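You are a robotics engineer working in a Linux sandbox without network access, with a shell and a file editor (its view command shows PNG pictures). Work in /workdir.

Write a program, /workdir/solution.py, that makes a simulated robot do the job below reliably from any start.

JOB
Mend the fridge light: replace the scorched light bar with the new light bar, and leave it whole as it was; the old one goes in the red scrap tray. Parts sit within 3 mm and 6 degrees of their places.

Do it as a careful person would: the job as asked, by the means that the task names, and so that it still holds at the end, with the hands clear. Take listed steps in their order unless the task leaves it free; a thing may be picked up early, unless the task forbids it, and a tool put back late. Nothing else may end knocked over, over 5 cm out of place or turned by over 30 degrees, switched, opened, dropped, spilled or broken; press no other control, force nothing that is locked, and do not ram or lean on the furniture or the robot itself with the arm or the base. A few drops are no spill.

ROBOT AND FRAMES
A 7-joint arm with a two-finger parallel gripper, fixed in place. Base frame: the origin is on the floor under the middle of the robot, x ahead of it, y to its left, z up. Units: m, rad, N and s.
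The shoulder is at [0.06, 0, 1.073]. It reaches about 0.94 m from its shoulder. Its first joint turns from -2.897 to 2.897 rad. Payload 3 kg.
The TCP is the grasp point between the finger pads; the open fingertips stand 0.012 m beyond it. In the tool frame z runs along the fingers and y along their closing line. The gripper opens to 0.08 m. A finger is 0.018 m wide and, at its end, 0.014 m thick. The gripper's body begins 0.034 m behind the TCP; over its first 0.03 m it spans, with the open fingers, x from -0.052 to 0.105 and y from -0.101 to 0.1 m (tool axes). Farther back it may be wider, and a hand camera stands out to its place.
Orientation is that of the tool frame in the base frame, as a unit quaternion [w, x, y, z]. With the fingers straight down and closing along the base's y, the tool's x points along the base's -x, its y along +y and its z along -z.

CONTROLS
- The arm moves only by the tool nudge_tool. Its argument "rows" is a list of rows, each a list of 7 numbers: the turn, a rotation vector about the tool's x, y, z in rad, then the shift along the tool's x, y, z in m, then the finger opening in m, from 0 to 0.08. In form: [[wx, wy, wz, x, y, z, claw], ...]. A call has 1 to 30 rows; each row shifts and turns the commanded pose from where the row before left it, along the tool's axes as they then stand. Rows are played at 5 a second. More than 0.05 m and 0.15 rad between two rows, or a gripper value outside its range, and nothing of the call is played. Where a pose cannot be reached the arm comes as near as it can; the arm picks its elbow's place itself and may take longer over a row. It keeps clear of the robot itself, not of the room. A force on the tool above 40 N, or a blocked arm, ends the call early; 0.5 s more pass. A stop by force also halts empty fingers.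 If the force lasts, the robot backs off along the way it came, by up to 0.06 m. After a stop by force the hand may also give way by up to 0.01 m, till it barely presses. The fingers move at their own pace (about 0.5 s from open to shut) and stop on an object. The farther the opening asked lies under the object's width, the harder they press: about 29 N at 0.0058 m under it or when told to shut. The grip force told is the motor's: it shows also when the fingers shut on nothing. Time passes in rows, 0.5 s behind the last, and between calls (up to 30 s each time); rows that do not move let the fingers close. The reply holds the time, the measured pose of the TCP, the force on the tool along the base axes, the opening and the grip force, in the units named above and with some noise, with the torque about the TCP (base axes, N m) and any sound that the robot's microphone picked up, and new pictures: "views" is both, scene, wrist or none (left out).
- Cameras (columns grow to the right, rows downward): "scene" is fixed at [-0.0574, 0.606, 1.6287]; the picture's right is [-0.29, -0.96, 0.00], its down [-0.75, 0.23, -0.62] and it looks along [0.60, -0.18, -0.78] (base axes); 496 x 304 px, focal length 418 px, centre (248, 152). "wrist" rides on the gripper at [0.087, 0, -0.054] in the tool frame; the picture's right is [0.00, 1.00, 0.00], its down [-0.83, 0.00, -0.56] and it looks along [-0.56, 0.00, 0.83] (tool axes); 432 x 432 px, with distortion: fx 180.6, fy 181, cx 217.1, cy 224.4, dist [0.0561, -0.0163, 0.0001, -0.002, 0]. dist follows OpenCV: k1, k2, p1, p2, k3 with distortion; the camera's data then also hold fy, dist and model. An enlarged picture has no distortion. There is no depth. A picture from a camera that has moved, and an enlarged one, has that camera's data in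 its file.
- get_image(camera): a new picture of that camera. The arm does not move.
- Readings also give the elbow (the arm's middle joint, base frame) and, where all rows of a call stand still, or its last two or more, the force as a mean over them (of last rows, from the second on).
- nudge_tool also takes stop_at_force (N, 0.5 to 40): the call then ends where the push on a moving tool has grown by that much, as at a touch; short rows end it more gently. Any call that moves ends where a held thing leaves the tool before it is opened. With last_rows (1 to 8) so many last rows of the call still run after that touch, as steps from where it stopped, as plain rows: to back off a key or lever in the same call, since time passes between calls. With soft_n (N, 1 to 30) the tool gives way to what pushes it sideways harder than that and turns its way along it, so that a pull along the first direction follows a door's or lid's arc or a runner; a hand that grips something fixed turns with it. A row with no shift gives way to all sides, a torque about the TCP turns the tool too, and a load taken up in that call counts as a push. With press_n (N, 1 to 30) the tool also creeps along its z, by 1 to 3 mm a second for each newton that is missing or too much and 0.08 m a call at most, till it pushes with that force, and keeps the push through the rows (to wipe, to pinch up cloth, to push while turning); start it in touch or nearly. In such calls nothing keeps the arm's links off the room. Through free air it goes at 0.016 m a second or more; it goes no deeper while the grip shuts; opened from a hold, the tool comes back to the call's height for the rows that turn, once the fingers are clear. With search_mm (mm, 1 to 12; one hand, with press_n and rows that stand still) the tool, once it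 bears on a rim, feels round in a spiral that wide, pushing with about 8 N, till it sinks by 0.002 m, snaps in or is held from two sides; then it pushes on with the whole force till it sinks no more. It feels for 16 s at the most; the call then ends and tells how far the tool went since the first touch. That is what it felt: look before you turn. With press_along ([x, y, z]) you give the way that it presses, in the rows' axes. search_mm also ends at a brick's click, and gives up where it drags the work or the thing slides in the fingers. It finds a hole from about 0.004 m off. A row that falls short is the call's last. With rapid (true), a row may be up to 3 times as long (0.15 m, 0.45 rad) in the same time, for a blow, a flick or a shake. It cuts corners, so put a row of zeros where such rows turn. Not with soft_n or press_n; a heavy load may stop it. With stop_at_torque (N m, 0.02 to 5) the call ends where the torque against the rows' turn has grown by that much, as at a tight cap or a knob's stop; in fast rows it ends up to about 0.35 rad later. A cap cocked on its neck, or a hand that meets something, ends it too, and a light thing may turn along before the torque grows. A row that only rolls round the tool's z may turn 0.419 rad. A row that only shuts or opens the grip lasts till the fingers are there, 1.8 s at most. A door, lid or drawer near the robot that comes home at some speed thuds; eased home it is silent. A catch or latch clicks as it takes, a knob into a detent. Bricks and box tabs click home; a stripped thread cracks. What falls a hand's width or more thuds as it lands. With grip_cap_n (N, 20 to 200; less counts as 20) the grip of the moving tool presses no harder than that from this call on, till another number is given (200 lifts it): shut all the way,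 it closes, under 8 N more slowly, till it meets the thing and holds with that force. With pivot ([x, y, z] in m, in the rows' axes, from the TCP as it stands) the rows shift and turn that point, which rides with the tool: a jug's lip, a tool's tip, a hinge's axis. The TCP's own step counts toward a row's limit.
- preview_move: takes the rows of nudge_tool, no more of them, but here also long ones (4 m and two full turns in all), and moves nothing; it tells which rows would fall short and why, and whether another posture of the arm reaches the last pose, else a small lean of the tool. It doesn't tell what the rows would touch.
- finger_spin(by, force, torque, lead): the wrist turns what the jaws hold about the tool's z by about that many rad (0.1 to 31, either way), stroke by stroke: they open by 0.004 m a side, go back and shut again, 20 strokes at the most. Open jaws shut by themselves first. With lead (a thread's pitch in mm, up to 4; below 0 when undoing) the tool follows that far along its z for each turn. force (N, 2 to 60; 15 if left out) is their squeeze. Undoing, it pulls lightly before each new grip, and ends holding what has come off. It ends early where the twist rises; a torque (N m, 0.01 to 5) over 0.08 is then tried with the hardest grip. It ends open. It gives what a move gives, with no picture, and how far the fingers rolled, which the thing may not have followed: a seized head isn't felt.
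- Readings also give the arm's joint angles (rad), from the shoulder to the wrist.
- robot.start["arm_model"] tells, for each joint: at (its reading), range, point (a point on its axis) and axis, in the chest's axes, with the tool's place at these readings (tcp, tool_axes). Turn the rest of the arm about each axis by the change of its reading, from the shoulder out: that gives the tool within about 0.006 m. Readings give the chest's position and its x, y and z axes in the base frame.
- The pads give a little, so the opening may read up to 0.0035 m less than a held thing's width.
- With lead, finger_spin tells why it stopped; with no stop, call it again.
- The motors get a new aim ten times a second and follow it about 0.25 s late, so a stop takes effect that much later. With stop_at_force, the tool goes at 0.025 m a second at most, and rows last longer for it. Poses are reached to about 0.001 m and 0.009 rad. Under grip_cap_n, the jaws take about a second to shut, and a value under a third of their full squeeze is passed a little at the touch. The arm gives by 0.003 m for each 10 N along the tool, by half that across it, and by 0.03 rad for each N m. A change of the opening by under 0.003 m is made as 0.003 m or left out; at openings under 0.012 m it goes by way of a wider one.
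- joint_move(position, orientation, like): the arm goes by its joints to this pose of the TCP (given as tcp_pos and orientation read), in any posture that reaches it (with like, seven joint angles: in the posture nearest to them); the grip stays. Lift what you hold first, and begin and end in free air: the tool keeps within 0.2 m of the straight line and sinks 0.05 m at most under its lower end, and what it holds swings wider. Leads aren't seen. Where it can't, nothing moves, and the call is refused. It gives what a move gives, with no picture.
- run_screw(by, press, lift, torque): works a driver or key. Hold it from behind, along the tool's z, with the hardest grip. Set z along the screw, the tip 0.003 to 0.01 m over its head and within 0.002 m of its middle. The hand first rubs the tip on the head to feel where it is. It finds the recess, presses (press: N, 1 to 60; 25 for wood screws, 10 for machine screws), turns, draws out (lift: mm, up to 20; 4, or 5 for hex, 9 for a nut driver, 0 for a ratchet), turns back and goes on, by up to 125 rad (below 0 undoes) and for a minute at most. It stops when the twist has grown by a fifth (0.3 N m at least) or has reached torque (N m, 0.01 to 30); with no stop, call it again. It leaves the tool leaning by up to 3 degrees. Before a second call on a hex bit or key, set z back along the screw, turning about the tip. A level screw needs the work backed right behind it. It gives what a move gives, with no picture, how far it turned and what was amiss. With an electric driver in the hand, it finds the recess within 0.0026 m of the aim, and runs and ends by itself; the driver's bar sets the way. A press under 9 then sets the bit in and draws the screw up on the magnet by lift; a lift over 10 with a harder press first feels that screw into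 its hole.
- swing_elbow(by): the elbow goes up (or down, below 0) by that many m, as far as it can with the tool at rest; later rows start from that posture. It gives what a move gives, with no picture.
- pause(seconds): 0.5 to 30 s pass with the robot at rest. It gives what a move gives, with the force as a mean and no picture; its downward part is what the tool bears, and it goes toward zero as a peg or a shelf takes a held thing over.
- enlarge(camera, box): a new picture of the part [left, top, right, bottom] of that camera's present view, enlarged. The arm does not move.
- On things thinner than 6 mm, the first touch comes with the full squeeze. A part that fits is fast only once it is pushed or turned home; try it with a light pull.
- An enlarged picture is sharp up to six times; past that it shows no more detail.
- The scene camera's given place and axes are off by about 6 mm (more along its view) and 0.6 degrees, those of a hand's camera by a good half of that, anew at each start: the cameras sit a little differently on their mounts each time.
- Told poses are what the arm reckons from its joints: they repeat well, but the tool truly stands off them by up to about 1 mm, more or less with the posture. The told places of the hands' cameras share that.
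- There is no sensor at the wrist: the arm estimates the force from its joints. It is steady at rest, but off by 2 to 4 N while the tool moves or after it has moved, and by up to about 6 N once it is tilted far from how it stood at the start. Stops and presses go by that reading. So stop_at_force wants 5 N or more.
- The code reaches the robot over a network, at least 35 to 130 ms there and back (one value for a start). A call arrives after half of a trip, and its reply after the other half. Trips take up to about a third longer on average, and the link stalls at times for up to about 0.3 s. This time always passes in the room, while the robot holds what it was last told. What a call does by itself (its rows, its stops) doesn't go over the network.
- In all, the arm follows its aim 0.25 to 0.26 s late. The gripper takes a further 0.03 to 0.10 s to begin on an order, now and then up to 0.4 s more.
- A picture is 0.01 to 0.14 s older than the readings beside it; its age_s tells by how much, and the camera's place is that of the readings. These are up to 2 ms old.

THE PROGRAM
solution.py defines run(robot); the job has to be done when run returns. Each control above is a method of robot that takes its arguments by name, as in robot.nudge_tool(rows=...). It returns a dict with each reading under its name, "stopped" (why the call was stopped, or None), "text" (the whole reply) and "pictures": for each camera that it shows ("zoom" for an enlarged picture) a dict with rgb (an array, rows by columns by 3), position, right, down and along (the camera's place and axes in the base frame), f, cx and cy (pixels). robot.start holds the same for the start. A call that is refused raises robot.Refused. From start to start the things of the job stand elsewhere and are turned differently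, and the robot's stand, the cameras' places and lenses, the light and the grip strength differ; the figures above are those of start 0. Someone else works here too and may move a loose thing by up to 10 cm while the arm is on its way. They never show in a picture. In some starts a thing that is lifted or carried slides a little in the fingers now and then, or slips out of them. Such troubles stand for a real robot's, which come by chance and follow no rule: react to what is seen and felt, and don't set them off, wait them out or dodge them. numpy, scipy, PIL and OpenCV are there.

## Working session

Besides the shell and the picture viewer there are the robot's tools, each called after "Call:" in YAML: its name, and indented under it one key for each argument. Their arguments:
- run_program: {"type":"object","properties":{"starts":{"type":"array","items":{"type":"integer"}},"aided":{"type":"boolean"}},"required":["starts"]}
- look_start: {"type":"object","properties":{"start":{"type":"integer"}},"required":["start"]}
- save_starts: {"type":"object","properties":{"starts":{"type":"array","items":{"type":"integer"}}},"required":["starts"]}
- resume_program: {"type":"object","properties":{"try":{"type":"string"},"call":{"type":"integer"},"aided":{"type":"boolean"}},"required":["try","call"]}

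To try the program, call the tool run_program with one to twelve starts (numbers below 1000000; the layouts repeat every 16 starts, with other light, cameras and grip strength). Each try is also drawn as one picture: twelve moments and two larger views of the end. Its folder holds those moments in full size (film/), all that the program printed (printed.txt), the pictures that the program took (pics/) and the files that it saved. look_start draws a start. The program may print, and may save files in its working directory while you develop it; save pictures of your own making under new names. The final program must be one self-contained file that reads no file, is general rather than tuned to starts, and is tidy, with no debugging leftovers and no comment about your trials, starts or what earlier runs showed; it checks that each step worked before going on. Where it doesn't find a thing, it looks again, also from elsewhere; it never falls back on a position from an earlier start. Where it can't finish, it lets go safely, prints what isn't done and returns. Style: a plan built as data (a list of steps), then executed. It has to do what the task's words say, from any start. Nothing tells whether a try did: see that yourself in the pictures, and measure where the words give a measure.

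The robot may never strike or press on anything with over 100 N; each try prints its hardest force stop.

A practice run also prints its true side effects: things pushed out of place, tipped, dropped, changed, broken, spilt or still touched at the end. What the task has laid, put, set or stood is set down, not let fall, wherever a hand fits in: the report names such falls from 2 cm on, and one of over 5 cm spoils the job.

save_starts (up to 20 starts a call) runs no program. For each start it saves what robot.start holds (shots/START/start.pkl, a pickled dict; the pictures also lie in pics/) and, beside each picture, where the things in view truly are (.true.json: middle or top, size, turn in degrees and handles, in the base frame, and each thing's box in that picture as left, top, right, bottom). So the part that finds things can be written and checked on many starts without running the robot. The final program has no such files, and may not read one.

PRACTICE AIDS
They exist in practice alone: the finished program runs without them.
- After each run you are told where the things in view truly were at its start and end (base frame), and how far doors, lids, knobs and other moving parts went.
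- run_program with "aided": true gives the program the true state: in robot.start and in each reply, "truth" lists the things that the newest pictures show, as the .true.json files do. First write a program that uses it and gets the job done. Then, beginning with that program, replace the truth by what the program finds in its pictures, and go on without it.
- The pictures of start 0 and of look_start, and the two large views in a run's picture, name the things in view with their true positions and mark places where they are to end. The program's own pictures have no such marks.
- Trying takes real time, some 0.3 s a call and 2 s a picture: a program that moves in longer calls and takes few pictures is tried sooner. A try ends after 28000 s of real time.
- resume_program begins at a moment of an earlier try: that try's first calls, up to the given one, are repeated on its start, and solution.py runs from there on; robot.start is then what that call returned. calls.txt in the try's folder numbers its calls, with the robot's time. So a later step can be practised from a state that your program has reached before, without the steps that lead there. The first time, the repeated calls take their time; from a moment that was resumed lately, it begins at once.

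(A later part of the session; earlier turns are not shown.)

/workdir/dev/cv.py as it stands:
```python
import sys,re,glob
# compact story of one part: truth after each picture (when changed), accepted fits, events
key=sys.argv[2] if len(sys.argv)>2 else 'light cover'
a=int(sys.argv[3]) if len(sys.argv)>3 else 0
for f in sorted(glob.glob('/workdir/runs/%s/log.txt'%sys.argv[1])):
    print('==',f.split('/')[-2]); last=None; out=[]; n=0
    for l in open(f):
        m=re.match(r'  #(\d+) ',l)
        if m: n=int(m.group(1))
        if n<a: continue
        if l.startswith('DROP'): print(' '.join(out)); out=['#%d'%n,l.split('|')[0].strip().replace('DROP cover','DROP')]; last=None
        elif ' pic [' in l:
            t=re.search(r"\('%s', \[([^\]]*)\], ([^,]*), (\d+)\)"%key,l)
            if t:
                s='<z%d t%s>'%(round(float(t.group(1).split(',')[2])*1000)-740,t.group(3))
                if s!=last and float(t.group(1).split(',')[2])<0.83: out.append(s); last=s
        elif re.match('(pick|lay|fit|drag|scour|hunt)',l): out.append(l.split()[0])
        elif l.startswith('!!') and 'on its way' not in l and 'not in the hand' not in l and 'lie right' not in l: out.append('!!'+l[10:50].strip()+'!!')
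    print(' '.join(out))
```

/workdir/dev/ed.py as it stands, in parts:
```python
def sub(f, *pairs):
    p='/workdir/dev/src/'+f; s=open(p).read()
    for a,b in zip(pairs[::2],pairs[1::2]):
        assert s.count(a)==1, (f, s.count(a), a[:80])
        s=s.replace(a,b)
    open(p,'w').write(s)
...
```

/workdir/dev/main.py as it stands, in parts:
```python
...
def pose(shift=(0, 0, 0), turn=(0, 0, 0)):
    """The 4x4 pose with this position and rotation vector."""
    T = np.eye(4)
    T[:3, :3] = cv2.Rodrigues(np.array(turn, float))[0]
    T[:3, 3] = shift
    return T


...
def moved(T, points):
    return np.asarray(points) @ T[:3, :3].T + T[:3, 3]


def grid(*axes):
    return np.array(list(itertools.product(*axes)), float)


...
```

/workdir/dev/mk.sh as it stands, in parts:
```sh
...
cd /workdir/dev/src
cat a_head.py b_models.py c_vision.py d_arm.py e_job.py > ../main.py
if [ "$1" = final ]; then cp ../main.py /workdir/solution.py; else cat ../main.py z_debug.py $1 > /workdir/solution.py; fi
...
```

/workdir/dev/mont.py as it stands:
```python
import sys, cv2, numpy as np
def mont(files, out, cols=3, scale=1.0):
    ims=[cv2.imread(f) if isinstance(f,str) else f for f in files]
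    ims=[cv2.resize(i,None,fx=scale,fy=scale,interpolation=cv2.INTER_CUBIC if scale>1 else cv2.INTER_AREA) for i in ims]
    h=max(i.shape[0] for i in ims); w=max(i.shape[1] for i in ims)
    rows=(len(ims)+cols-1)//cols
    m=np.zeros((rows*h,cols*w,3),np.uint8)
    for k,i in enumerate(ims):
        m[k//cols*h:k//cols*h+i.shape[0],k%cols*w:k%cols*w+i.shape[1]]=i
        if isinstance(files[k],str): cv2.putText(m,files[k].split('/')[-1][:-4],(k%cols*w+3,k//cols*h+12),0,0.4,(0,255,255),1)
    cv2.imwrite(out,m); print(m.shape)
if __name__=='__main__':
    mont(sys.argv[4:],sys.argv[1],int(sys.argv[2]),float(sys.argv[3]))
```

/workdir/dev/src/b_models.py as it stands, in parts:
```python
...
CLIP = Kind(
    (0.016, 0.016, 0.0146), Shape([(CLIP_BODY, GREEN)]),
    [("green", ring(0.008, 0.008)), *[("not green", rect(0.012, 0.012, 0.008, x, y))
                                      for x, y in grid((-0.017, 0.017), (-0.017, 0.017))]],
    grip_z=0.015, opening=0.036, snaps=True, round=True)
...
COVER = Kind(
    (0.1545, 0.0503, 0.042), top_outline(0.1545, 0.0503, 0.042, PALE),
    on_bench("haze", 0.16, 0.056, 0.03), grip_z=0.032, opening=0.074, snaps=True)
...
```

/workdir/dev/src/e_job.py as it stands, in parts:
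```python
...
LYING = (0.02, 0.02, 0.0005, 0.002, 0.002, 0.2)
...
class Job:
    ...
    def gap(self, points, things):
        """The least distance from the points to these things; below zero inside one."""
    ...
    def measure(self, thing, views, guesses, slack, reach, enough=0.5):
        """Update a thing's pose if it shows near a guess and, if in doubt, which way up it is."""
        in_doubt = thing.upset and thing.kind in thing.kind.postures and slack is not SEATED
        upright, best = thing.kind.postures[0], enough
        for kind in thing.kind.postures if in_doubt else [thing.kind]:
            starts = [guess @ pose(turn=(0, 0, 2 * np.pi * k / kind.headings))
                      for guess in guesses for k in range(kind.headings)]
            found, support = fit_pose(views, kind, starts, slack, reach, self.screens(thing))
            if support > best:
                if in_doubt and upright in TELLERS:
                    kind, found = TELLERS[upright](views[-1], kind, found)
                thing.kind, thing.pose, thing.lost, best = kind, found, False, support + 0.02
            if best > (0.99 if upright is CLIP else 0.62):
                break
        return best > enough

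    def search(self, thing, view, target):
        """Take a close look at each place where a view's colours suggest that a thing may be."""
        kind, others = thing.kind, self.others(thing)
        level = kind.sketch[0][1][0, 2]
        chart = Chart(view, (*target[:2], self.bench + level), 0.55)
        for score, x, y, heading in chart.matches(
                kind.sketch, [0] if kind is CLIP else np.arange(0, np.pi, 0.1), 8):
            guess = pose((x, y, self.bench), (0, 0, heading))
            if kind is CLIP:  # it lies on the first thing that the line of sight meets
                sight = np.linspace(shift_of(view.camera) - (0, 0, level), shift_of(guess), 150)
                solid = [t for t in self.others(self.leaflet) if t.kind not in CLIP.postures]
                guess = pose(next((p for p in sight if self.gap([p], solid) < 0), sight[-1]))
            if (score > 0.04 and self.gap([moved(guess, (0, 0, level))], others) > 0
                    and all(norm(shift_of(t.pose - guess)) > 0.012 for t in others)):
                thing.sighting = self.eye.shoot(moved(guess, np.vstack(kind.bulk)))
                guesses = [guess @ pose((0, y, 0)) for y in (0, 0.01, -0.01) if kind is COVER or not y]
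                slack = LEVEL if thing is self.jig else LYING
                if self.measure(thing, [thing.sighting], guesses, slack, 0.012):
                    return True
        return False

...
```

Call:
run_program:
  starts: [104,105,107,100]
  aided: true

```text
start 104: the program ran to its end; ended at 427 s after 216 calls; force stops 0; side effects: none; picture: runs/038_start104/film.png
truly, at the start (base frame, m): new light bar middle [0.43, 0.579, 0.746], turned 43.0 degrees; reflector middle [0.131, 0.626, 0.792], turned -45.0 degrees; diffuser middle [0.131, 0.626, 0.802], turned -45.0 degrees; push clip middle [0.091, 0.665, 0.804], turned -45.0 degrees; push clip middle [0.17, 0.586, 0.804], turned -45.0 degrees; light cover middle [0.131, 0.626, 0.795], turned -45.0 degrees; scorched light bar middle [0.131, 0.626, 0.78], turned -45.0 degrees; red scrap tray top [0.27, 0.483, 0.744], turned -147.0 degrees; scrap tray middle [0.27, 0.483, 0.752], turned -147.0 degrees
truly, at the end (base frame, m): new light bar middle [0.43, 0.579, 0.746], turned 43.0 degrees; reflector middle [0.131, 0.626, 0.792], turned -45.0 degrees; diffuser middle [0.131, 0.626, 0.802], turned -45.0 degrees; push clip middle [0.091, 0.665, 0.804], turned -45.0 degrees; push clip middle [0.17, 0.586, 0.804], turned -45.0 degrees; light cover middle [0.131, 0.626, 0.795], turned 135.0 degrees; scorched light bar middle [0.131, 0.626, 0.78], turned -45.0 degrees; red scrap tray top [0.27, 0.483, 0.744], turned -147.0 degrees; scrap tray middle [0.27, 0.483, 0.752], turned -147.0 degrees; leaflet middle [0.27, 0.85, 0.873], turned -31.0 degrees
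calls 216 pics 45 ['the arm was stopped on its way', 'the cover is not in the hand', 'the cover does not lie right', 'the arm was stopped on its way', 'the cover is not in the hand', 'the arm was stopped on its way', 'the cover is not in the hand', 'the cover does not lie right', 'the arm was stopped on its way', 'the cover is not in the hand', 'the arm was stopped on its way', 'the cover is not in the hand', 'the cover does not lie right', 'the arm was stopped on its way', 'the cover is not in the hand']

start 105: the program ran to its end; ended at 308 s after 187 calls; force stops 0; side effects: none; picture: runs/038_start105/film.png
truly, at the start (base frame, m): new light bar middle [0.307, 0.55, 0.746], turned -134.0 degrees; reflector middle [0.307, 0.732, 0.792], turned -45.0 degrees; diffuser middle [0.307, 0.732, 0.802], turned -45.0 degrees; push clip middle [0.268, 0.772, 0.804], turned -45.0 degrees; light cover middle [0.307, 0.732, 0.795], turned -45.0 degrees; scorched light bar middle [0.307, 0.732, 0.78], turned -45.0 degrees; red scrap tray top [0.543, 0.554, 0.744], turned 119.0 degrees
truly, at the end (base frame, m): new light bar middle [0.307, 0.55, 0.746], turned -134.0 degrees; reflector middle [0.308, 0.732, 0.792], turned -45.0 degrees; diffuser middle [0.308, 0.732, 0.802], turned -45.0 degrees; push clip middle [0.268, 0.772, 0.804], turned -45.0 degrees; push clip middle [0.347, 0.692, 0.804], turned -45.0 degrees; light cover middle [0.233, 0.673, 0.761], turned 137.0 degrees; scorched light bar middle [0.307, 0.732, 0.78], turned -45.0 degrees; red scrap tray top [0.543, 0.554, 0.744], turned 119.0 degrees
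Stopped: something is in the way of the cover.
Not done: b; a; b.
calls 187 pics 47 ['the arm was stopped on its way', 'the arm was stopped on its way', 'the cover is not in the hand', 'the cover does not lie right', 'the arm was stopped on its way', 'the cover is not in the hand', 'the arm was stopped on its way', 'the cover is not in the hand', 'something is in the way of the cover', 'something is in the way of the cover', 'something is in the way of the cover', 'something is in the way of the cover', 'something is in the way of the cover', 'something is in the way of the cover', 'something is in the way of the cover', 'something is in the way of the cover', 'something is in the way of the cover', 'something is in the way of the cover', 'something is in the way of the cover', 'something is in the way of the cover', 'something is in the way of the cover', 'something is in the way of the cover', 'something is in the way of the cover', 'something is in the way of the cover']

start 107: the program ran to its end; ended at 372 s after 215 calls; force stops 0; side effects: none; picture: runs/038_start107/film.png
truly, at the start (base frame, m): new light bar middle [0.717, 0.165, 0.746], turned -167.0 degrees; reflector middle [0.485, 0.5, 0.792], turned -90.0 degrees; diffuser middle [0.485, 0.5, 0.802], turned -90.0 degrees; push clip middle [0.485, 0.556, 0.804], turned -90.0 degrees; push clip middle [0.485, 0.444, 0.804], turned -90.0 degrees; light cover middle [0.485, 0.5, 0.795], turned -90.0 degrees; red scrap tray top [0.364, 0.325, 0.744], turned -75.0 degrees; scrap tray middle [0.364, 0.325, 0.752], turned -75.0 degrees; leaflet middle [0.726, 0.506, 0.873], turned -91.0 degrees
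truly, at the end (base frame, m): new light bar middle [0.717, 0.165, 0.746], turned -167.0 degrees; reflector middle [0.485, 0.5, 0.792], turned -90.0 degrees; diffuser middle [0.485, 0.5, 0.802], turned -90.0 degrees; push clip middle [0.485, 0.556, 0.804], turned -90.0 degrees; push clip middle [0.485, 0.444, 0.804], turned -90.0 degrees; light cover middle [0.485, 0.5, 0.795], turned 90.0 degrees; scorched light bar middle [0.485, 0.5, 0.78], turned -90.0 degrees; red scrap tray top [0.364, 0.325, 0.744], turned -75.0 degrees; scrap tray middle [0.364, 0.325, 0.752], turned -75.0 degrees; leaflet middle [0.726, 0.506, 0.873], turned -91.0 degrees
calls 215 pics 52 ['the arm was stopped on its way', 'the cover is not in the hand', 'the cover does not lie right', 'the arm was stopped on its way', 'the cover is not in the hand', 'the arm was stopped on its way', 'the cover is not in the hand', 'the arm was stopped on its way', 'the cover is not in the hand', 'the cover does not lie right', 'the arm was stopped on its way', 'the cover is not in the hand', 'the cover does not lie right', 'the arm was stopped on its way', 'the cover is not in the hand']

start 100: the program ran to its end; ended at 661 s after 333 calls; force stops 1, the hardest at 40 N; side effects: none; picture: runs/038_start100/film.png
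truly, at the start (base frame, m): new light bar middle [0.63, 0.587, 0.746], turned -90.0 degrees; reflector middle [0.272, 0.697, 0.792], turned -45.0 degrees; diffuser middle [0.272, 0.697, 0.802], turned -45.0 degrees; push clip middle [0.233, 0.736, 0.804], turned -45.0 degrees; push clip middle [0.312, 0.657, 0.804], turned -45.0 degrees; light cover middle [0.272, 0.697, 0.795], turned -45.0 degrees; scorched light bar middle [0.272, 0.697, 0.78], turned -45.0 degrees; red scrap tray top [0.43, 0.522, 0.744], turned 100.0 degrees; scrap tray middle [0.43, 0.522, 0.752], turned 100.0 degrees
truly, at the end (base frame, m): new light bar middle [0.63, 0.587, 0.746], turned -90.0 degrees; reflector middle [0.272, 0.697, 0.792], turned -45.0 degrees; diffuser middle [0.272, 0.697, 0.802], turned -45.0 degrees; push clip middle [0.233, 0.736, 0.804], turned -45.0 degrees; push clip middle [0.312, 0.657, 0.804], turned -45.0 degrees; light cover middle [0.272, 0.697, 0.795], turned -45.0 degrees; scorched light bar middle [0.272, 0.697, 0.78], turned -45.0 degrees; red scrap tray top [0.433, 0.523, 0.744], turned 101.0 degrees; scrap tray middle [0.433, 0.523, 0.752], turned 101.0 degrees
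calls 333 pics 69 ['the arm was stopped on its way', 'the cover is not in the hand', 'the arm was stopped on its way', 'the cover is not in the hand', 'the cover does not lie right', 'the cover does not lie right', 'the cover does not lie right', 'the cover does not lie right', 'the arm was stopped on its way', 'the cover is not in the hand', 'the cover does not lie right', 'the arm was stopped on its way', 'the cover is not in the hand', 'the arm was stopped on its way', 'the cover is not in the hand', 'the cover does not lie right', 'the cover does not lie right', 'the cover does not lie right', 'the arm was stopped on its way', 'the cover is not in the hand', 'the cover does not lie right', 'the cover does not lie right', 'the cover does not lie right', 'the cover does not lie right']
```

```bash
cd /workdir && python3 dev/cv.py "038_start10[05]" | cut -c1-230; n=$(grep -n DROP runs/038_start105/log.txt | tail -1 | cut -d: -f1); tail -n +$n runs/038_start105/log.txt | grep -v "LEAF\|white\|UPT\|matches\|^move\|^find" | sed -E "s/\('(new light bar|reflector|diffuser|push clip|scorched light bar|scrap tray)'[^)]*\) ?//g; s/  moved.*//;s/ err .* F / F /" | head -36 | tail -24| cut -c1-170;  grep -h "passed its" runs/038_start100/log.txt | cut -c1-150
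```

```text
== 038_start100
hunt <z55 t0> hunt pick lay
#24 DROP -0.0 -117.9 77.5 hunt <z21 t0> pick lay
#38 DROP 0.0 -137.5 52.8 hunt <z25 t90> pick lay <z77 t90> pick lay pick lay pick lay <z21 t0> pick fit <z55 t0> pick lay
#117 DROP -0.4 -78.5 78.0 hunt <z21 t180> pick lay <z77 t90> pick lay <z21 t0> pick fit
#154 DROP 183.2 -163.5 78.0 hunt <z21 t0> pick fit <z55 t0> pick lay
#184 DROP -0.3 -78.5 78.1 hunt <z25 t90> pick lay <z77 t90> pick lay <z21 t180> pick lay <z77 t90> pick lay <z21 t0> pick fit
#248 DROP 183.6 -164.0 78.0 hunt <z25 t90> pick lay <z77 t90> pick lay <z21 t180> pick lay <z77 t90> pick lay <z21 t0> pick fit <z55 t0>
== 038_start105
hunt <z55 t0> hunt hunt pick lay
#29 DROP -4.3 -39.1 77.8 hunt <z21 t180> pick lay <z77 t90> pick lay <z21 t0> pick fit
#66 DROP 241.3 -104.8 78.0 hunt <z21 t0> pick fit <z55 t0> pick lay
#95 DROP -10.8 -118.0 77.6 hunt <z21 t0> pick !!something is in the way of the cover!! pick !!something is in the way of the cover!! pick !!something is in the way of the cover!! pick !!something is in the way of the cover!! pick 
  #102 pic [174, 156, 250, 232] ('light cover', [0.23, 0.666, 0.761], 136.0, 0) 
    fit COVER sup 0.34  at -62.1 -50.4 -0.0 | 0 -0 1597
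    fit LYING_COVER sup 0.36  at -62.2 -54.6 -0.0 | 0 0 -1544
  #103 pic [156, 125, 246, 215] ('light cover', [0.23, 0.666, 0.761], 136.0, 0) 
    fit COVER sup 0.03  at -5.7 -90.1 0.0 | 0 -0 2745
    fit LYING_COVER sup 0.04  at -1.5 -93.5 -0.0 | 0 0 2608
  #104 pic [133, 130, 219, 216] ('light cover', [0.23, 0.666, 0.761], 136.0, 0) 
    fit COVER sup 0.52  at 43.6 -47.9 0.0 | -0 0 1597
    fit LYING_COVER sup 0.51  at 48.1 -52.0 0.0 | -0 0 -1544
  #105 t206.3 n16  at 43.8 -78.3 84.2 | -2 -1 -1542  F [-1.2, -0.4, 1.0] w74.1/74 g0 q7 0.26,0.78,-0.28  
  #106 pic [121, 155, 297, 331] ('light cover', [0.23, 0.666, 0.761], 136.0, 0) 
    fit COVER sup 0.59  at 41.9 -48.1 0.0 | -0 -0 1596
    fit LYING_COVER sup 0.57  at 43.8 -51.3 0.0 | -0 -0 -1544
  #107 t207.9 n3  at 42.8 -78.8 84.1 | -2 -1 -1542  F [-0.6, -0.6, 0.5] w74.1/74 g0 q7 0.26,0.78,-0.28  
  #108 pic [122, 155, 298, 331] ('light cover', [0.23, 0.666, 0.761], 136.0, 0) 
    fit COVER sup 0.59  at 41.8 -47.8 0.0 | -0 -0 1597
    fit LYING_COVER sup 0.58  at 43.8 -51.0 0.0 | -0 -0 1597
pick cover (cpu 30.3)
  #109 t209.4 n3  at 42.5 -78.3 84.2 | -2 -1 -1542  F [-0.7, -1.5, 0.5] w74.1/74 g0 q7 0.27,0.78,-0.28  
  #110 t211.7 n11 {'stop_at_force': 6} at 42.2 -77.9 54.1 | -4 -2 -1542  F [-2.4, -0.8, 2.1] w74.1/74 g0 q7 0.24,0.74,-0.29 stopped in row 8: touch was asked; the command
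  #111 t212.7 n2  at 42.1 -78.8 105.2 | -1 -3 -1542  F [0.7, 0.0, -1.5] w74.1/74 g0 q7 0.27,0.81,-0.30  
!! Setback something is in the way of the cover
  #112 t213.9 n3  at 42.5 -78.6 83.6 | -4 -2 -1542  F [0.6, 1.3, 0.3] w74.1/74 g0 q7 0.26,0.78,-0.29  
  #113 pic [121, 155, 299, 333] ('light cover', [0.23, 0.666, 0.761], 136.0, 0) 
  #181 t360.4 n5  at -1.6 -0.1 66.0 | -3 1 -3  err -0.5 0.0 -0.0 | -3 1 -3  F [0.3, 0.0, 0.6] w50.6/0 g37 q7 -1.29,0.90,-0.39 stopped in row 1: the fo
```

```bash
cd /workdir && n=$(grep -n DROP runs/038_start105/log.txt | tail -1 | cut -d: -f1); tail -n +$n runs/038_start105/log.txt | grep  "matches haze\|fit COVER" | head -3 | cut -c1-300; python3 dev/mont.py pics/m1.png 3 1.0 $(ls runs/038_start105/fit/101_*_COVER.jpg | head -1) $(ls runs/038_start105/fit/104_*_COVER.jpg | head -1)  $(ls runs/038_start105/fit/100_*.jpg | head -1)
```

```text
    matches haze [[0.286, 0.221, 0.684, 2.4], [0.201, 0.236, 0.739, 0.7], [0.197, 0.233, 0.671, 1.8], [0.195, 0.303, 0.661, 0.7], [0.167, 0.296, 0.654, 0.1], [0.122, 0.341, 0.706, 1.8], [0.111, 0.266, 0.754, 0.1], [0.108, 0.198, 0.741, 1.8]]
    fit COVER sup 0.02  at -26.8 -101.7 -0.0 | 0 -0 -3118  moved -0.1 6.9 -0.0 | 0 0 -22
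    fit COVER sup 0.34  at -62.1 -50.4 -0.0 | 0 -0 1597  moved -5.5 6.1 -0.0 | 0 -0 109
(432, 1296, 3)
```

View /workdir/pics/m1.png

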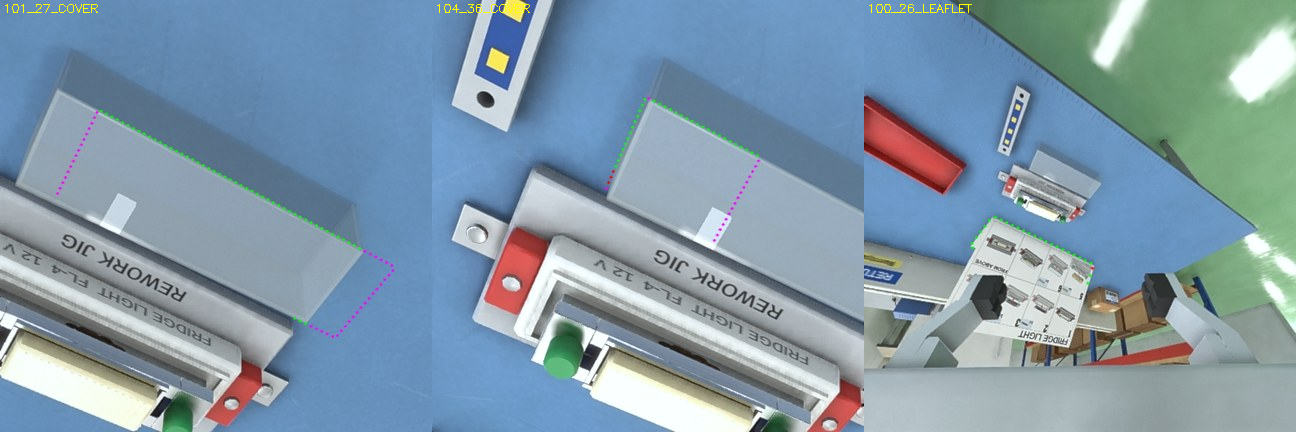

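```bash
cd /workdir && PYTHONPATH=dev python3 - <<'EOF'
from ed import *
sub('e_job.py', '''                guesses = [guess @ pose((0, y, 0)) for y in (0, 0.01, -0.01) if kind is COVER or not y]
''', '''                shifts = grid((0, 0.12, -0.12), (0, 0.2, -0.2), [0])[:1 if kind is CLIP else 9]
                guesses = [guess @ pose(shift * kind.size) for shift in shifts]
''',
'''            if support > best:
                if in_doubt''', '''            in_jig = slack is LYING and self.gap(moved(found, kind.skin), [self.jig]) < -0.005
            if support > best and not in_jig:
                if in_doubt''')
EOF
dev/mk.sh x_run.py
```

```text
1490 dev/main.py
```

Call:
run_program:
  starts: [105,96,97,99,102,110]
  aided: true

```text
start 105: the program ran to its end; ended at 536 s after 272 calls; force stops 0; side effects: none; picture: runs/039_start105/film.png
truly, at the start (base frame, m): new light bar middle [0.307, 0.55, 0.746], turned -134.0 degrees; reflector middle [0.307, 0.732, 0.792], turned -45.0 degrees; diffuser middle [0.307, 0.732, 0.802], turned -45.0 degrees; push clip middle [0.268, 0.772, 0.804], turned -45.0 degrees; light cover middle [0.307, 0.732, 0.795], turned -45.0 degrees; scorched light bar middle [0.307, 0.732, 0.78], turned -45.0 degrees; red scrap tray top [0.543, 0.554, 0.744], turned 119.0 degrees
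truly, at the end (base frame, m): new light bar middle [0.307, 0.55, 0.746], turned -134.0 degrees; reflector middle [0.307, 0.732, 0.792], turned -45.0 degrees; diffuser middle [0.307, 0.732, 0.802], turned -44.0 degrees; push clip middle [0.268, 0.772, 0.804], turned -45.0 degrees; push clip middle [0.347, 0.692, 0.804], turned -45.0 degrees; light cover middle [0.202, 0.645, 0.817], turned -62.0 degrees; scorched light bar middle [0.307, 0.732, 0.78], turned -45.0 degrees; red scrap tray top [0.544, 0.555, 0.744], turned 119.0 degrees
Stopped: could not find the cover.
Not done: b.
calls 272 pics 97 ['the arm was stopped on its way', 'the cover is not in the hand', 'the cover does not lie right', 'the cover does not lie right', 'the arm was stopped on its way', 'the cover is not in the hand', 'the cover does not lie right', 'the cover does not lie right', 'the arm was stopped on its way', 'the cover is not in the hand', 'the cover does not lie right', 'the arm was stopped on its way', 'the cover is not in the hand', 'the arm was stopped on its way', 'the cover is not in the hand', 'the arm was stopped on its way', 'the cover is not in the hand', 'the cover does not lie right', 'could not find the cover']

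start 96: the program ran to its end; ended at 473 s after 223 calls; force stops 0; side effects: none; picture: runs/039_start96/film.png
truly, at the start (base frame, m): new light bar middle [0.74, 0.565, 0.746], turned 85.0 degrees; reflector middle [0.414, 0.626, 0.792], turned -45.0 degrees; diffuser middle [0.414, 0.626, 0.802], turned -45.0 degrees; push clip middle [0.374, 0.665, 0.804], turned -45.0 degrees; push clip middle [0.453, 0.586, 0.804], turned -45.0 degrees; light cover middle [0.414, 0.626, 0.795], turned -45.0 degrees; scorched light bar middle [0.414, 0.626, 0.78], turned -45.0 degrees; red scrap tray top [0.502, 0.373, 0.744], turned -63.0 degrees; scrap tray middle [0.502, 0.373, 0.752], turned -63.0 degrees
truly, at the end (base frame, m): new light bar middle [0.74, 0.565, 0.746], turned 85.0 degrees; reflector middle [0.414, 0.626, 0.792], turned -45.0 degrees; diffuser middle [0.414, 0.626, 0.802], turned -45.0 degrees; push clip middle [0.374, 0.665, 0.804], turned -45.0 degrees; push clip middle [0.453, 0.586, 0.804], turned -45.0 degrees; light cover middle [0.414, 0.626, 0.795], turned -45.0 degrees; scorched light bar middle [0.414, 0.626, 0.78], turned -45.0 degrees; red scrap tray top [0.502, 0.373, 0.744], turned -63.0 degrees; scrap tray middle [0.502, 0.373, 0.752], turned -63.0 degrees; leaflet middle [0.581, 0.82, 0.873], turned -32.0 degrees
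calls 223 pics 48 ['the arm was stopped on its way', 'the cover is not in the hand', 'the cover does not lie right', 'the arm was stopped on its way', 'the cover is not in the hand', 'the arm was stopped on its way', 'the cover is not in the hand', 'the cover does not lie right', 'the arm was stopped on its way', 'the cover is not in the hand', 'the arm was stopped on its way', 'the cover is not in the hand', 'the cover does not lie right', 'the cover does not lie right', 'the arm was stopped on its way', 'the cover is not in the hand']

start 97: the program ran to its end; ended at 911 s after 218 calls; force stops 4, the hardest at 69 N; side effects: none; picture: runs/039_start97/film.png
truly, at the start (base frame, m): new light bar middle [0.353, 0.588, 0.746], turned 34.0 degrees; reflector middle [0.272, 0.697, 0.792], turned -45.0 degrees; diffuser middle [0.272, 0.697, 0.802], turned -45.0 degrees; push clip middle [0.232, 0.736, 0.804], turned -45.0 degrees; push clip middle [0.312, 0.657, 0.804], turned -45.0 degrees; light cover middle [0.272, 0.697, 0.795], turned -45.0 degrees; red scrap tray top [0.603, 0.637, 0.744], turned -1.0 degrees
truly, at the end (base frame, m): new light bar middle [0.353, 0.588, 0.746], turned 34.0 degrees; reflector middle [0.272, 0.696, 0.792], turned -45.0 degrees; diffuser middle [0.272, 0.695, 0.802], turned -45.0 degrees; push clip middle [0.232, 0.736, 0.804], turned -45.0 degrees; push clip middle [0.312, 0.657, 0.804], turned -45.0 degrees; light cover middle [0.266, 0.695, 0.798], turned 137.0 degrees; scorched light bar middle [0.272, 0.697, 0.78], turned -45.0 degrees; red scrap tray top [0.603, 0.637, 0.744], turned -1.0 degrees
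Stopped: the cover cannot be reached.
Not done: a; b; a; b.
calls 218 pics 68 ['the arm was stopped on its way', 'the cover is not in the hand', 'the cover does not lie right', 'the arm was stopped on its way', 'the cover is not in the hand', 'the arm was stopped on its way', 'the cover is not in the hand', 'the cover cannot be reached', 'the cover cannot be reached', 'the cover cannot be reached', 'the arm was stopped on its way', 'the cover cannot be reached', 'the cover cannot be reached', 'the arm was stopped on its way', 'the cover cannot be reached', 'the cover cannot be reached', 'the arm was stopped on its way', 'the cover cannot be reached', 'the cover cannot be reached', 'the cover cannot be reached', 'the arm was stopped on its way', 'the cover cannot be reached', 'the cover cannot be reached', 'the cover cannot be reached', 'the cover cannot be reached']

start 99: the program ran to its end; ended at 489 s after 249 calls; force stops 0; side effects: none; picture: runs/039_start99/film.png
truly, at the start (base frame, m): new light bar middle [0.82, 0.13, 0.746], turned -174.0 degrees; reflector middle [0.635, 0.45, 0.792], turned -90.0 degrees; diffuser middle [0.635, 0.45, 0.802], turned -90.0 degrees; push clip middle [0.635, 0.506, 0.804], turned -90.0 degrees; push clip middle [0.635, 0.394, 0.804], turned -90.0 degrees; light cover middle [0.635, 0.45, 0.795], turned -90.0 degrees; scorched light bar middle [0.635, 0.45, 0.78], turned -90.0 degrees; red scrap tray top [0.598, 0.107, 0.744], turned -70.0 degrees
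truly, at the end (base frame, m): new light bar middle [0.82, 0.13, 0.746], turned -174.0 degrees; reflector middle [0.634, 0.451, 0.792], turned -90.0 degrees; diffuser middle [0.634, 0.45, 0.802], turned -90.0 degrees; push clip middle [0.635, 0.506, 0.804], turned -90.0 degrees; push clip middle [0.635, 0.394, 0.804], turned -90.0 degrees; light cover middle [0.635, 0.45, 0.795], turned -90.0 degrees; scorched light bar middle [0.635, 0.45, 0.78], turned -90.0 degrees; red scrap tray top [0.598, 0.107, 0.744], turned -70.0 degrees; leaflet middle [0.887, 0.422, 0.873], turned -75.0 degrees
calls 249 pics 59 ['the arm was stopped on its way', 'the cover is not in the hand', 'the arm was stopped on its way', 'the cover is not in the hand', 'the cover does not lie right', 'the cover does not lie right', 'the cover does not lie right', 'the cover does not lie right', 'the arm was stopped on its way', 'the cover is not in the hand', 'the cover does not lie right', 'the arm was stopped on its way', 'the cover is not in the hand', 'the arm was stopped on its way', 'the cover is not in the hand', 'the arm was stopped on its way', 'the cover is not in the hand']

start 102: the program ran to its end; ended at 458 s after 237 calls; force stops 0; side effects: none; picture: runs/039_start102/film.png
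truly, at the start (base frame, m): new light bar middle [0.557, 0.639, 0.746], turned 151.0 degrees; reflector middle [0.202, 0.697, 0.792], turned -45.0 degrees; diffuser middle [0.202, 0.697, 0.802], turned -45.0 degrees; push clip middle [0.162, 0.736, 0.804], turned -45.0 degrees; push clip middle [0.241, 0.657, 0.804], turned -45.0 degrees; light cover middle [0.202, 0.697, 0.795], turned -45.0 degrees; scorched light bar middle [0.202, 0.697, 0.78], turned -45.0 degrees; red scrap tray top [0.423, 0.48, 0.744], turned 20.0 degrees; scrap tray middle [0.423, 0.48, 0.752], turned 20.0 degrees
truly, at the end (base frame, m): new light bar middle [0.557, 0.639, 0.746], turned 151.0 degrees; reflector middle [0.202, 0.697, 0.792], turned -45.0 degrees; diffuser middle [0.202, 0.697, 0.802], turned -45.0 degrees; push clip middle [0.162, 0.736, 0.804], turned -45.0 degrees; push clip middle [0.241, 0.657, 0.804], turned -45.0 degrees; light cover middle [0.202, 0.697, 0.795], turned 135.0 degrees; scorched light bar middle [0.202, 0.697, 0.78], turned -45.0 degrees; red scrap tray top [0.423, 0.48, 0.744], turned 20.0 degrees; scrap tray middle [0.423, 0.48, 0.752], turned 20.0 degrees
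calls 237 pics 52 ['the arm was stopped on its way', 'the cover is not in the hand', 'the cover does not lie right', 'the arm was stopped on its way', 'the cover is not in the hand', 'the arm was stopped on its way', 'the cover is not in the hand', 'the cover does not lie right', 'the cover does not lie right', 'the cover does not lie right', 'the arm was stopped on its way', 'the cover is not in the hand', 'the arm was stopped on its way', 'the cover is not in the hand', 'the arm was stopped on its way', 'the cover is not in the hand', 'the cover does not lie right']

start 110: the program ran to its end; ended at 420 s after 213 calls; force stops 0; side effects: none; picture: runs/039_start110/film.png
truly, at the start (base frame, m): new light bar middle [0.497, 0.573, 0.746], turned -5.0 degrees; reflector middle [0.307, 0.661, 0.792], turned -45.0 degrees; diffuser middle [0.307, 0.661, 0.802], turned -45.0 degrees; push clip middle [0.268, 0.701, 0.804], turned -45.0 degrees; push clip middle [0.347, 0.622, 0.804], turned -45.0 degrees; light cover middle [0.307, 0.661, 0.795], turned -45.0 degrees; red scrap tray top [0.424, 0.384, 0.744], turned -84.0 degrees; scrap tray middle [0.424, 0.384, 0.752], turned -84.0 degrees
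truly, at the end (base frame, m): new light bar middle [0.497, 0.573, 0.746], turned -5.0 degrees; reflector middle [0.307, 0.661, 0.792], turned -45.0 degrees; diffuser middle [0.308, 0.661, 0.802], turned -45.0 degrees; push clip middle [0.268, 0.701, 0.804], turned -45.0 degrees; push clip middle [0.347, 0.622, 0.804], turned -45.0 degrees; light cover middle [0.307, 0.661, 0.795], turned 135.0 degrees; scorched light bar middle [0.307, 0.661, 0.78], turned -45.0 degrees; red scrap tray top [0.424, 0.384, 0.744], turned -84.0 degrees; scrap tray middle [0.424, 0.384, 0.752], turned -84.0 degrees
calls 213 pics 48 ['the arm was stopped on its way', 'the cover is not in the hand', 'the cover does not lie right', 'the arm was stopped on its way', 'the cover is not in the hand', 'the arm was stopped on its way', 'the cover is not in the hand', 'the cover does not lie right', 'the arm was stopped on its way', 'the cover is not in the hand', 'the arm was stopped on its way', 'the cover is not in the hand', 'the cover does not lie right', 'the arm was stopped on its way', 'the cover is not in the hand']
```

```bash
cd /workdir && python3 dev/cv.py "039_start105" | tail -2 | cut -c1-200; n=$(grep -n "^lay" runs/039_start105/log.txt | tail -1 | cut -d: -f1); tail -n +$n runs/039_start105/log.txt | grep -v "LEAF\|white\|UPT\|matches\|^move\|^find" | sed -E "s/\('(new light bar|reflector|diffuser|push clip|scorched light bar|scrap tray)'[^)]*\) ?//g; s/  moved.*//;s/ err .* F / F /" | head -16 | cut -c1-170; echo; n=$(grep -n DROP runs/039_start97/log.txt | tail -1 | cut -d: -f1); tail -n +$n runs/039_start97/log.txt | grep -v "LEAF\|white\|UPT\|matches\|^move\|^find\|sup 0.[0-4]" | sed -E "s/\('(new light bar|reflector|diffuser|push clip|scorched light bar|scrap tray)'[^)]*\)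 ?//g; s/  moved.*//;s/ err .* F / F /" | grep -v "pic.*" | head -34 | cut -c1-190
```

```text
#183 DROP -8.9 -98.4 78.1 hunt <z21 t0> pick lay
#197 DROP -12.5 -137.5 52.0 hunt <z25 t90> pick lay <z77 t90> hunt !!ould not find the cover!!
lay (cpu 63.5)
  #217 t433.4 n30  at -8.7 -121.5 199.9 | -488 658 1201  F [-1.9, -0.8, 1.8] w42.1/0 g38 q7 -2.60,2.02,2.46  
  #218 t434.2 n1  at -8.9 -121.4 199.9 | -486 658 1200  F [-2.1, -0.8, 1.6] w42.1/0 g38 q7 -2.60,2.02,2.46  
  #219 t436.7 n10 {'stop_at_force': 6} at -8.6 -120.8 151.8 | -486 658 1200  F [0.2, -0.3, 0.1] w42.1/0 g38 q7 -2.64,1.96,2.46  
  #220 t438.4 n7 {'stop_at_force': 6} at -8.5 -120.1 148.0 | -486 658 1200  F [-0.1, -0.5, 1.2] w42.1/0 g38 q7 -2.64,1.96,2.46 stopped in row 6: touch was asked; the comm
  #221 t439.6 n2  at -8.5 -120.1 148.0 | -486 658 1200  F [-0.2, -0.1, 0.9] w66.0/66 g0 q7 -2.64,1.96,2.46  
  #222 t440.8 n3  at -9.4 -120.9 188.1 | -485 656 1201  F [-1.4, 1.0, 0.1] w66.0/66 g0 q7 -2.62,2.01,2.44  
  #223 t441.6 n1  at -8.5 -121.3 200.0 | -486 658 1200  F [-0.3, 0.8, 1.3] w66.0/66 g0 q7 -2.61,2.02,2.44  
!! Setback the cover does not lie right
  #224 t445.6 n17  at -6.6 -138.0 191.3 | 122 789 -286  F [1.0, -0.3, 0.1] w74.1/74 g0 q7 -1.99,0.83,2.27  
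  #225 pic [83, 0, 337, 254] ('light cover', [0.202, 0.645, 0.817], -62.0, 90) 
    fit COVER_END sup 0.49  at -14.8 -135.7 -0.2 | -0 -0 -313
hunt (cpu 63.7)
  #226 t449.9 n18  at 41.2 -220.8 360.2 | 114 199 -998  F [-0.5, 0.7, -0.9] w80.0/80 g0 q7 0.14,0.86,2.18  
  #227 pic [0, 0, 432, 432] ('light cover', [0.202, 0.645, 0.817], -62.0, 90) 
  #228 pic [170, 141, 254, 225] ('light cover', [0.202, 0.645, 0.817], -62.0, 90) 

DROP cover -0.4 -19.3 78.5 | -1 -1 0
  #93 t185.0 n3  at 0.5 -39.5 110.2 | -3 1 3  F [-1.2, 0.1, 0.5] w62.4/62 g0 q7 -0.95,0.83,0.23  
  #94 t186.6 n3  at 0.4 -39.4 110.1 | -3 1 3  F [-1.0, -0.5, 0.6] w0.0/0 g31 q7 -0.95,0.83,0.23  
!! Setback the arm was stopped on its way
  #95 t188.0 n2  at 0.4 -39.4 110.1 | -3 1 3  F [-1.0, -0.5, 0.5] w74.1/74 g0 q7 -0.95,0.83,0.23  
!! Setback the cover is not in the hand
hunt (cpu 27.9)
  #96 t192.6 n20  at 49.3 -125.3 360.7 | 117 196 -1055  F [-0.4, -0.3, 2.0] w80.1/80 g0 q7 0.01,0.87,0.22  
  #99 t198.7 n10  at -139.2 -142.0 299.9 | 88 203 -806  F [1.0, -1.2, 1.2] w80.1/80 g0 q7 0.09,0.85,0.30  
    fit COVER sup 0.52  at -1.6 33.1 -0.0 | 0 -0 3136
    fit LYING_COVER sup 1.00  at -1.3 29.6 -0.0 | 0 -0 3136
!! Crowded the cover cannot be reached
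drag cover (cpu 65.2)
  #102 t235.5 n17  at -1.0 30.0 89.4 | -2 -1 -1573  F [-0.1, -0.9, 3.7] w0.0/0 g31 q7 0.51,0.96,0.07  
  #103 t236.6 n5 {'stop_at_force': 6} at -1.3 30.5 89.5 | -3 -4 -1573  F [-0.1, -0.6, 2.8] w0.0/0 g31 q7 0.51,0.97,0.08 stopped in row 2: touch was asked; the commanded pose now li 
  #104 t240.2 n15 {'press_n': 8} at -75.9 40.4 63.2 | 1 -2 -1573  F [-0.6, -0.2, 1.9] w0.0/0 g31 q7 0.57,1.19,0.08  
  #105 t241.3 n3  at -76.1 40.3 114.6 | -1 -3 -1573  F [0.3, -0.6, 0.7] w0.0/0 g31 q7 0.57,1.23,0.08  
hunt (cpu 67.2)
  #106 t242.9 n18  at -75.8 39.6 229.9 | -1 2 -1573  F [-0.1, -1.0, 0.1] w79.5/80 g0 q7 0.57,1.48,0.09  ['out of reach, approached as far as the arm can: row 4 (row 4: the arm is stretched; 
  #107 t243.7 n0 {'by': 0.2} at -75.6 39.7 230.0 | -1 2 -1573  F [-0.1, -0.9, 0.1] w79.5/-1 g0 q7 0.57,1.48,0.09  ['out of reach, approached as far as the arm can: row 1']
  #108 t247.6 n15  at -159.6 -154.5 299.2 | 84 210 -769  F [-1.1, -1.7, 0.5] w79.5/80 g0 q7 0.07,0.85,0.24  
    fit COVER sup 0.92  at 0.3 33.9 -0.0 | 0 0 -3136
!! Crowded the cover cannot be reached
drag cover (cpu 306.9)
  #111 t284.9 n17  at 1.7 34.2 79.1 | 5 -0 -1572  F [0.5, 0.9, 0.6] w0.0/0 g31 q7 0.48,0.95,0.03  ['heard: snap']
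  #112 t286.1 n4 {'stop_at_force': 6} at 0.4 34.4 76.3 | 3 -1 -1572  F [-0.9, -0.2, -0.3] w0.0/0 g31 q7 0.48,0.95,0.03 stopped in row 3: touch was asked; the commanded pose now li 
  #113 t290.0 n17 {'press_n': 8} at -81.3 35.3 58.8 | 5 -0 -1572  F [5.1, -4.9, 7.4] w0.0/0 g31 q7 0.57,1.16,0.04  
  #114 t291.2 n3  at -84.1 32.9 105.4 | 4 -3 -1572  F [-0.7, -1.0, -0.6] w0.0/0 g31 q7 0.57,1.19,0.04  
hunt (cpu 309.1)
  #115 t295.6 n18  at -31.3 -50.4 361.3 | 108 203 -1009  F [0.3, -2.0, 0.7] w80.1/80 g0 q7 0.04,0.98,0.14  
  #118 t301.6 n10  at -166.4 -160.8 300.4 | 84 210 -755  F [-0.7, -0.4, 3.0] w80.1/80 g0 q7 0.07,0.85,0.22  
    fit COVER sup 0.74  at 0.9 34.1 -0.0 | 0 0 -3139
!! Crowded the cover cannot be reached
drag cover (cpu 575.0)
```

```bash
cd /workdir; ls dev dev/src; wc -l dev/src/*; cat dev/mk.sh; cat dev/drop.sh
```

```text
dev:
base.py
bend.py
cal1.py
cal2.py
cal3.py
cal4.py
cal5.pk
cv.py
dims.py
dr.py
drop.sh
ed.py
ev.py
fence.py
hand.py
lg.py
lg.sh
main.py
maps.py
mk.sh
mont.py
off1.py
off2.py
pk.py
slot.sh
solution_flip.py
src
src_v1
src_v2
src_v3
t1.py
t2.py
t3.py
t4.py
t5.py
t6.py
t7.py
t_c.py
t_z.py
t_z2.py
vis0.py

dev/src:
a_head.py
b_models.py
c_vision.py
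d_arm.py
e_job.py
x_cover.py
x_drop.py
x_flip.py
x_inject.py
x_run.py
x_settle.py
x_stat.py
x_t.py
z_debug.py
  118 dev/src/a_head.py
  194 dev/src/b_models.py
  348 dev/src/c_vision.py
  153 dev/src/d_arm.py
  677 dev/src/e_job.py
    8 dev/src/x_cover.py
   36 dev/src/x_drop.py
   21 dev/src/x_flip.py
    8 dev/src/x_inject.py
   45 dev/src/x_run.py
   26 dev/src/x_settle.py
   60 dev/src/x_stat.py
   12 dev/src/x_t.py
   90 dev/src/z_debug.py
 1796 total
#!/bin/bash
cd /workdir/dev/src
cat a_head.py b_models.py c_vision.py d_arm.py e_job.py > ../main.py
if [ "$1" = final ]; then cp ../main.py /workdir/solution.py; else cat ../main.py z_debug.py $1 > /workdir/solution.py; fi
cd /workdir && python3 -c "import solution" && wc -l dev/main.py
#!/bin/bash
# drop.sh p most who
cd /workdir; (cat dev/src/x_drop.py; echo "_P.update(p=$1, most=$2, who='$3')") > dev/src/x_run.py; dev/mk.sh x_run.py
```

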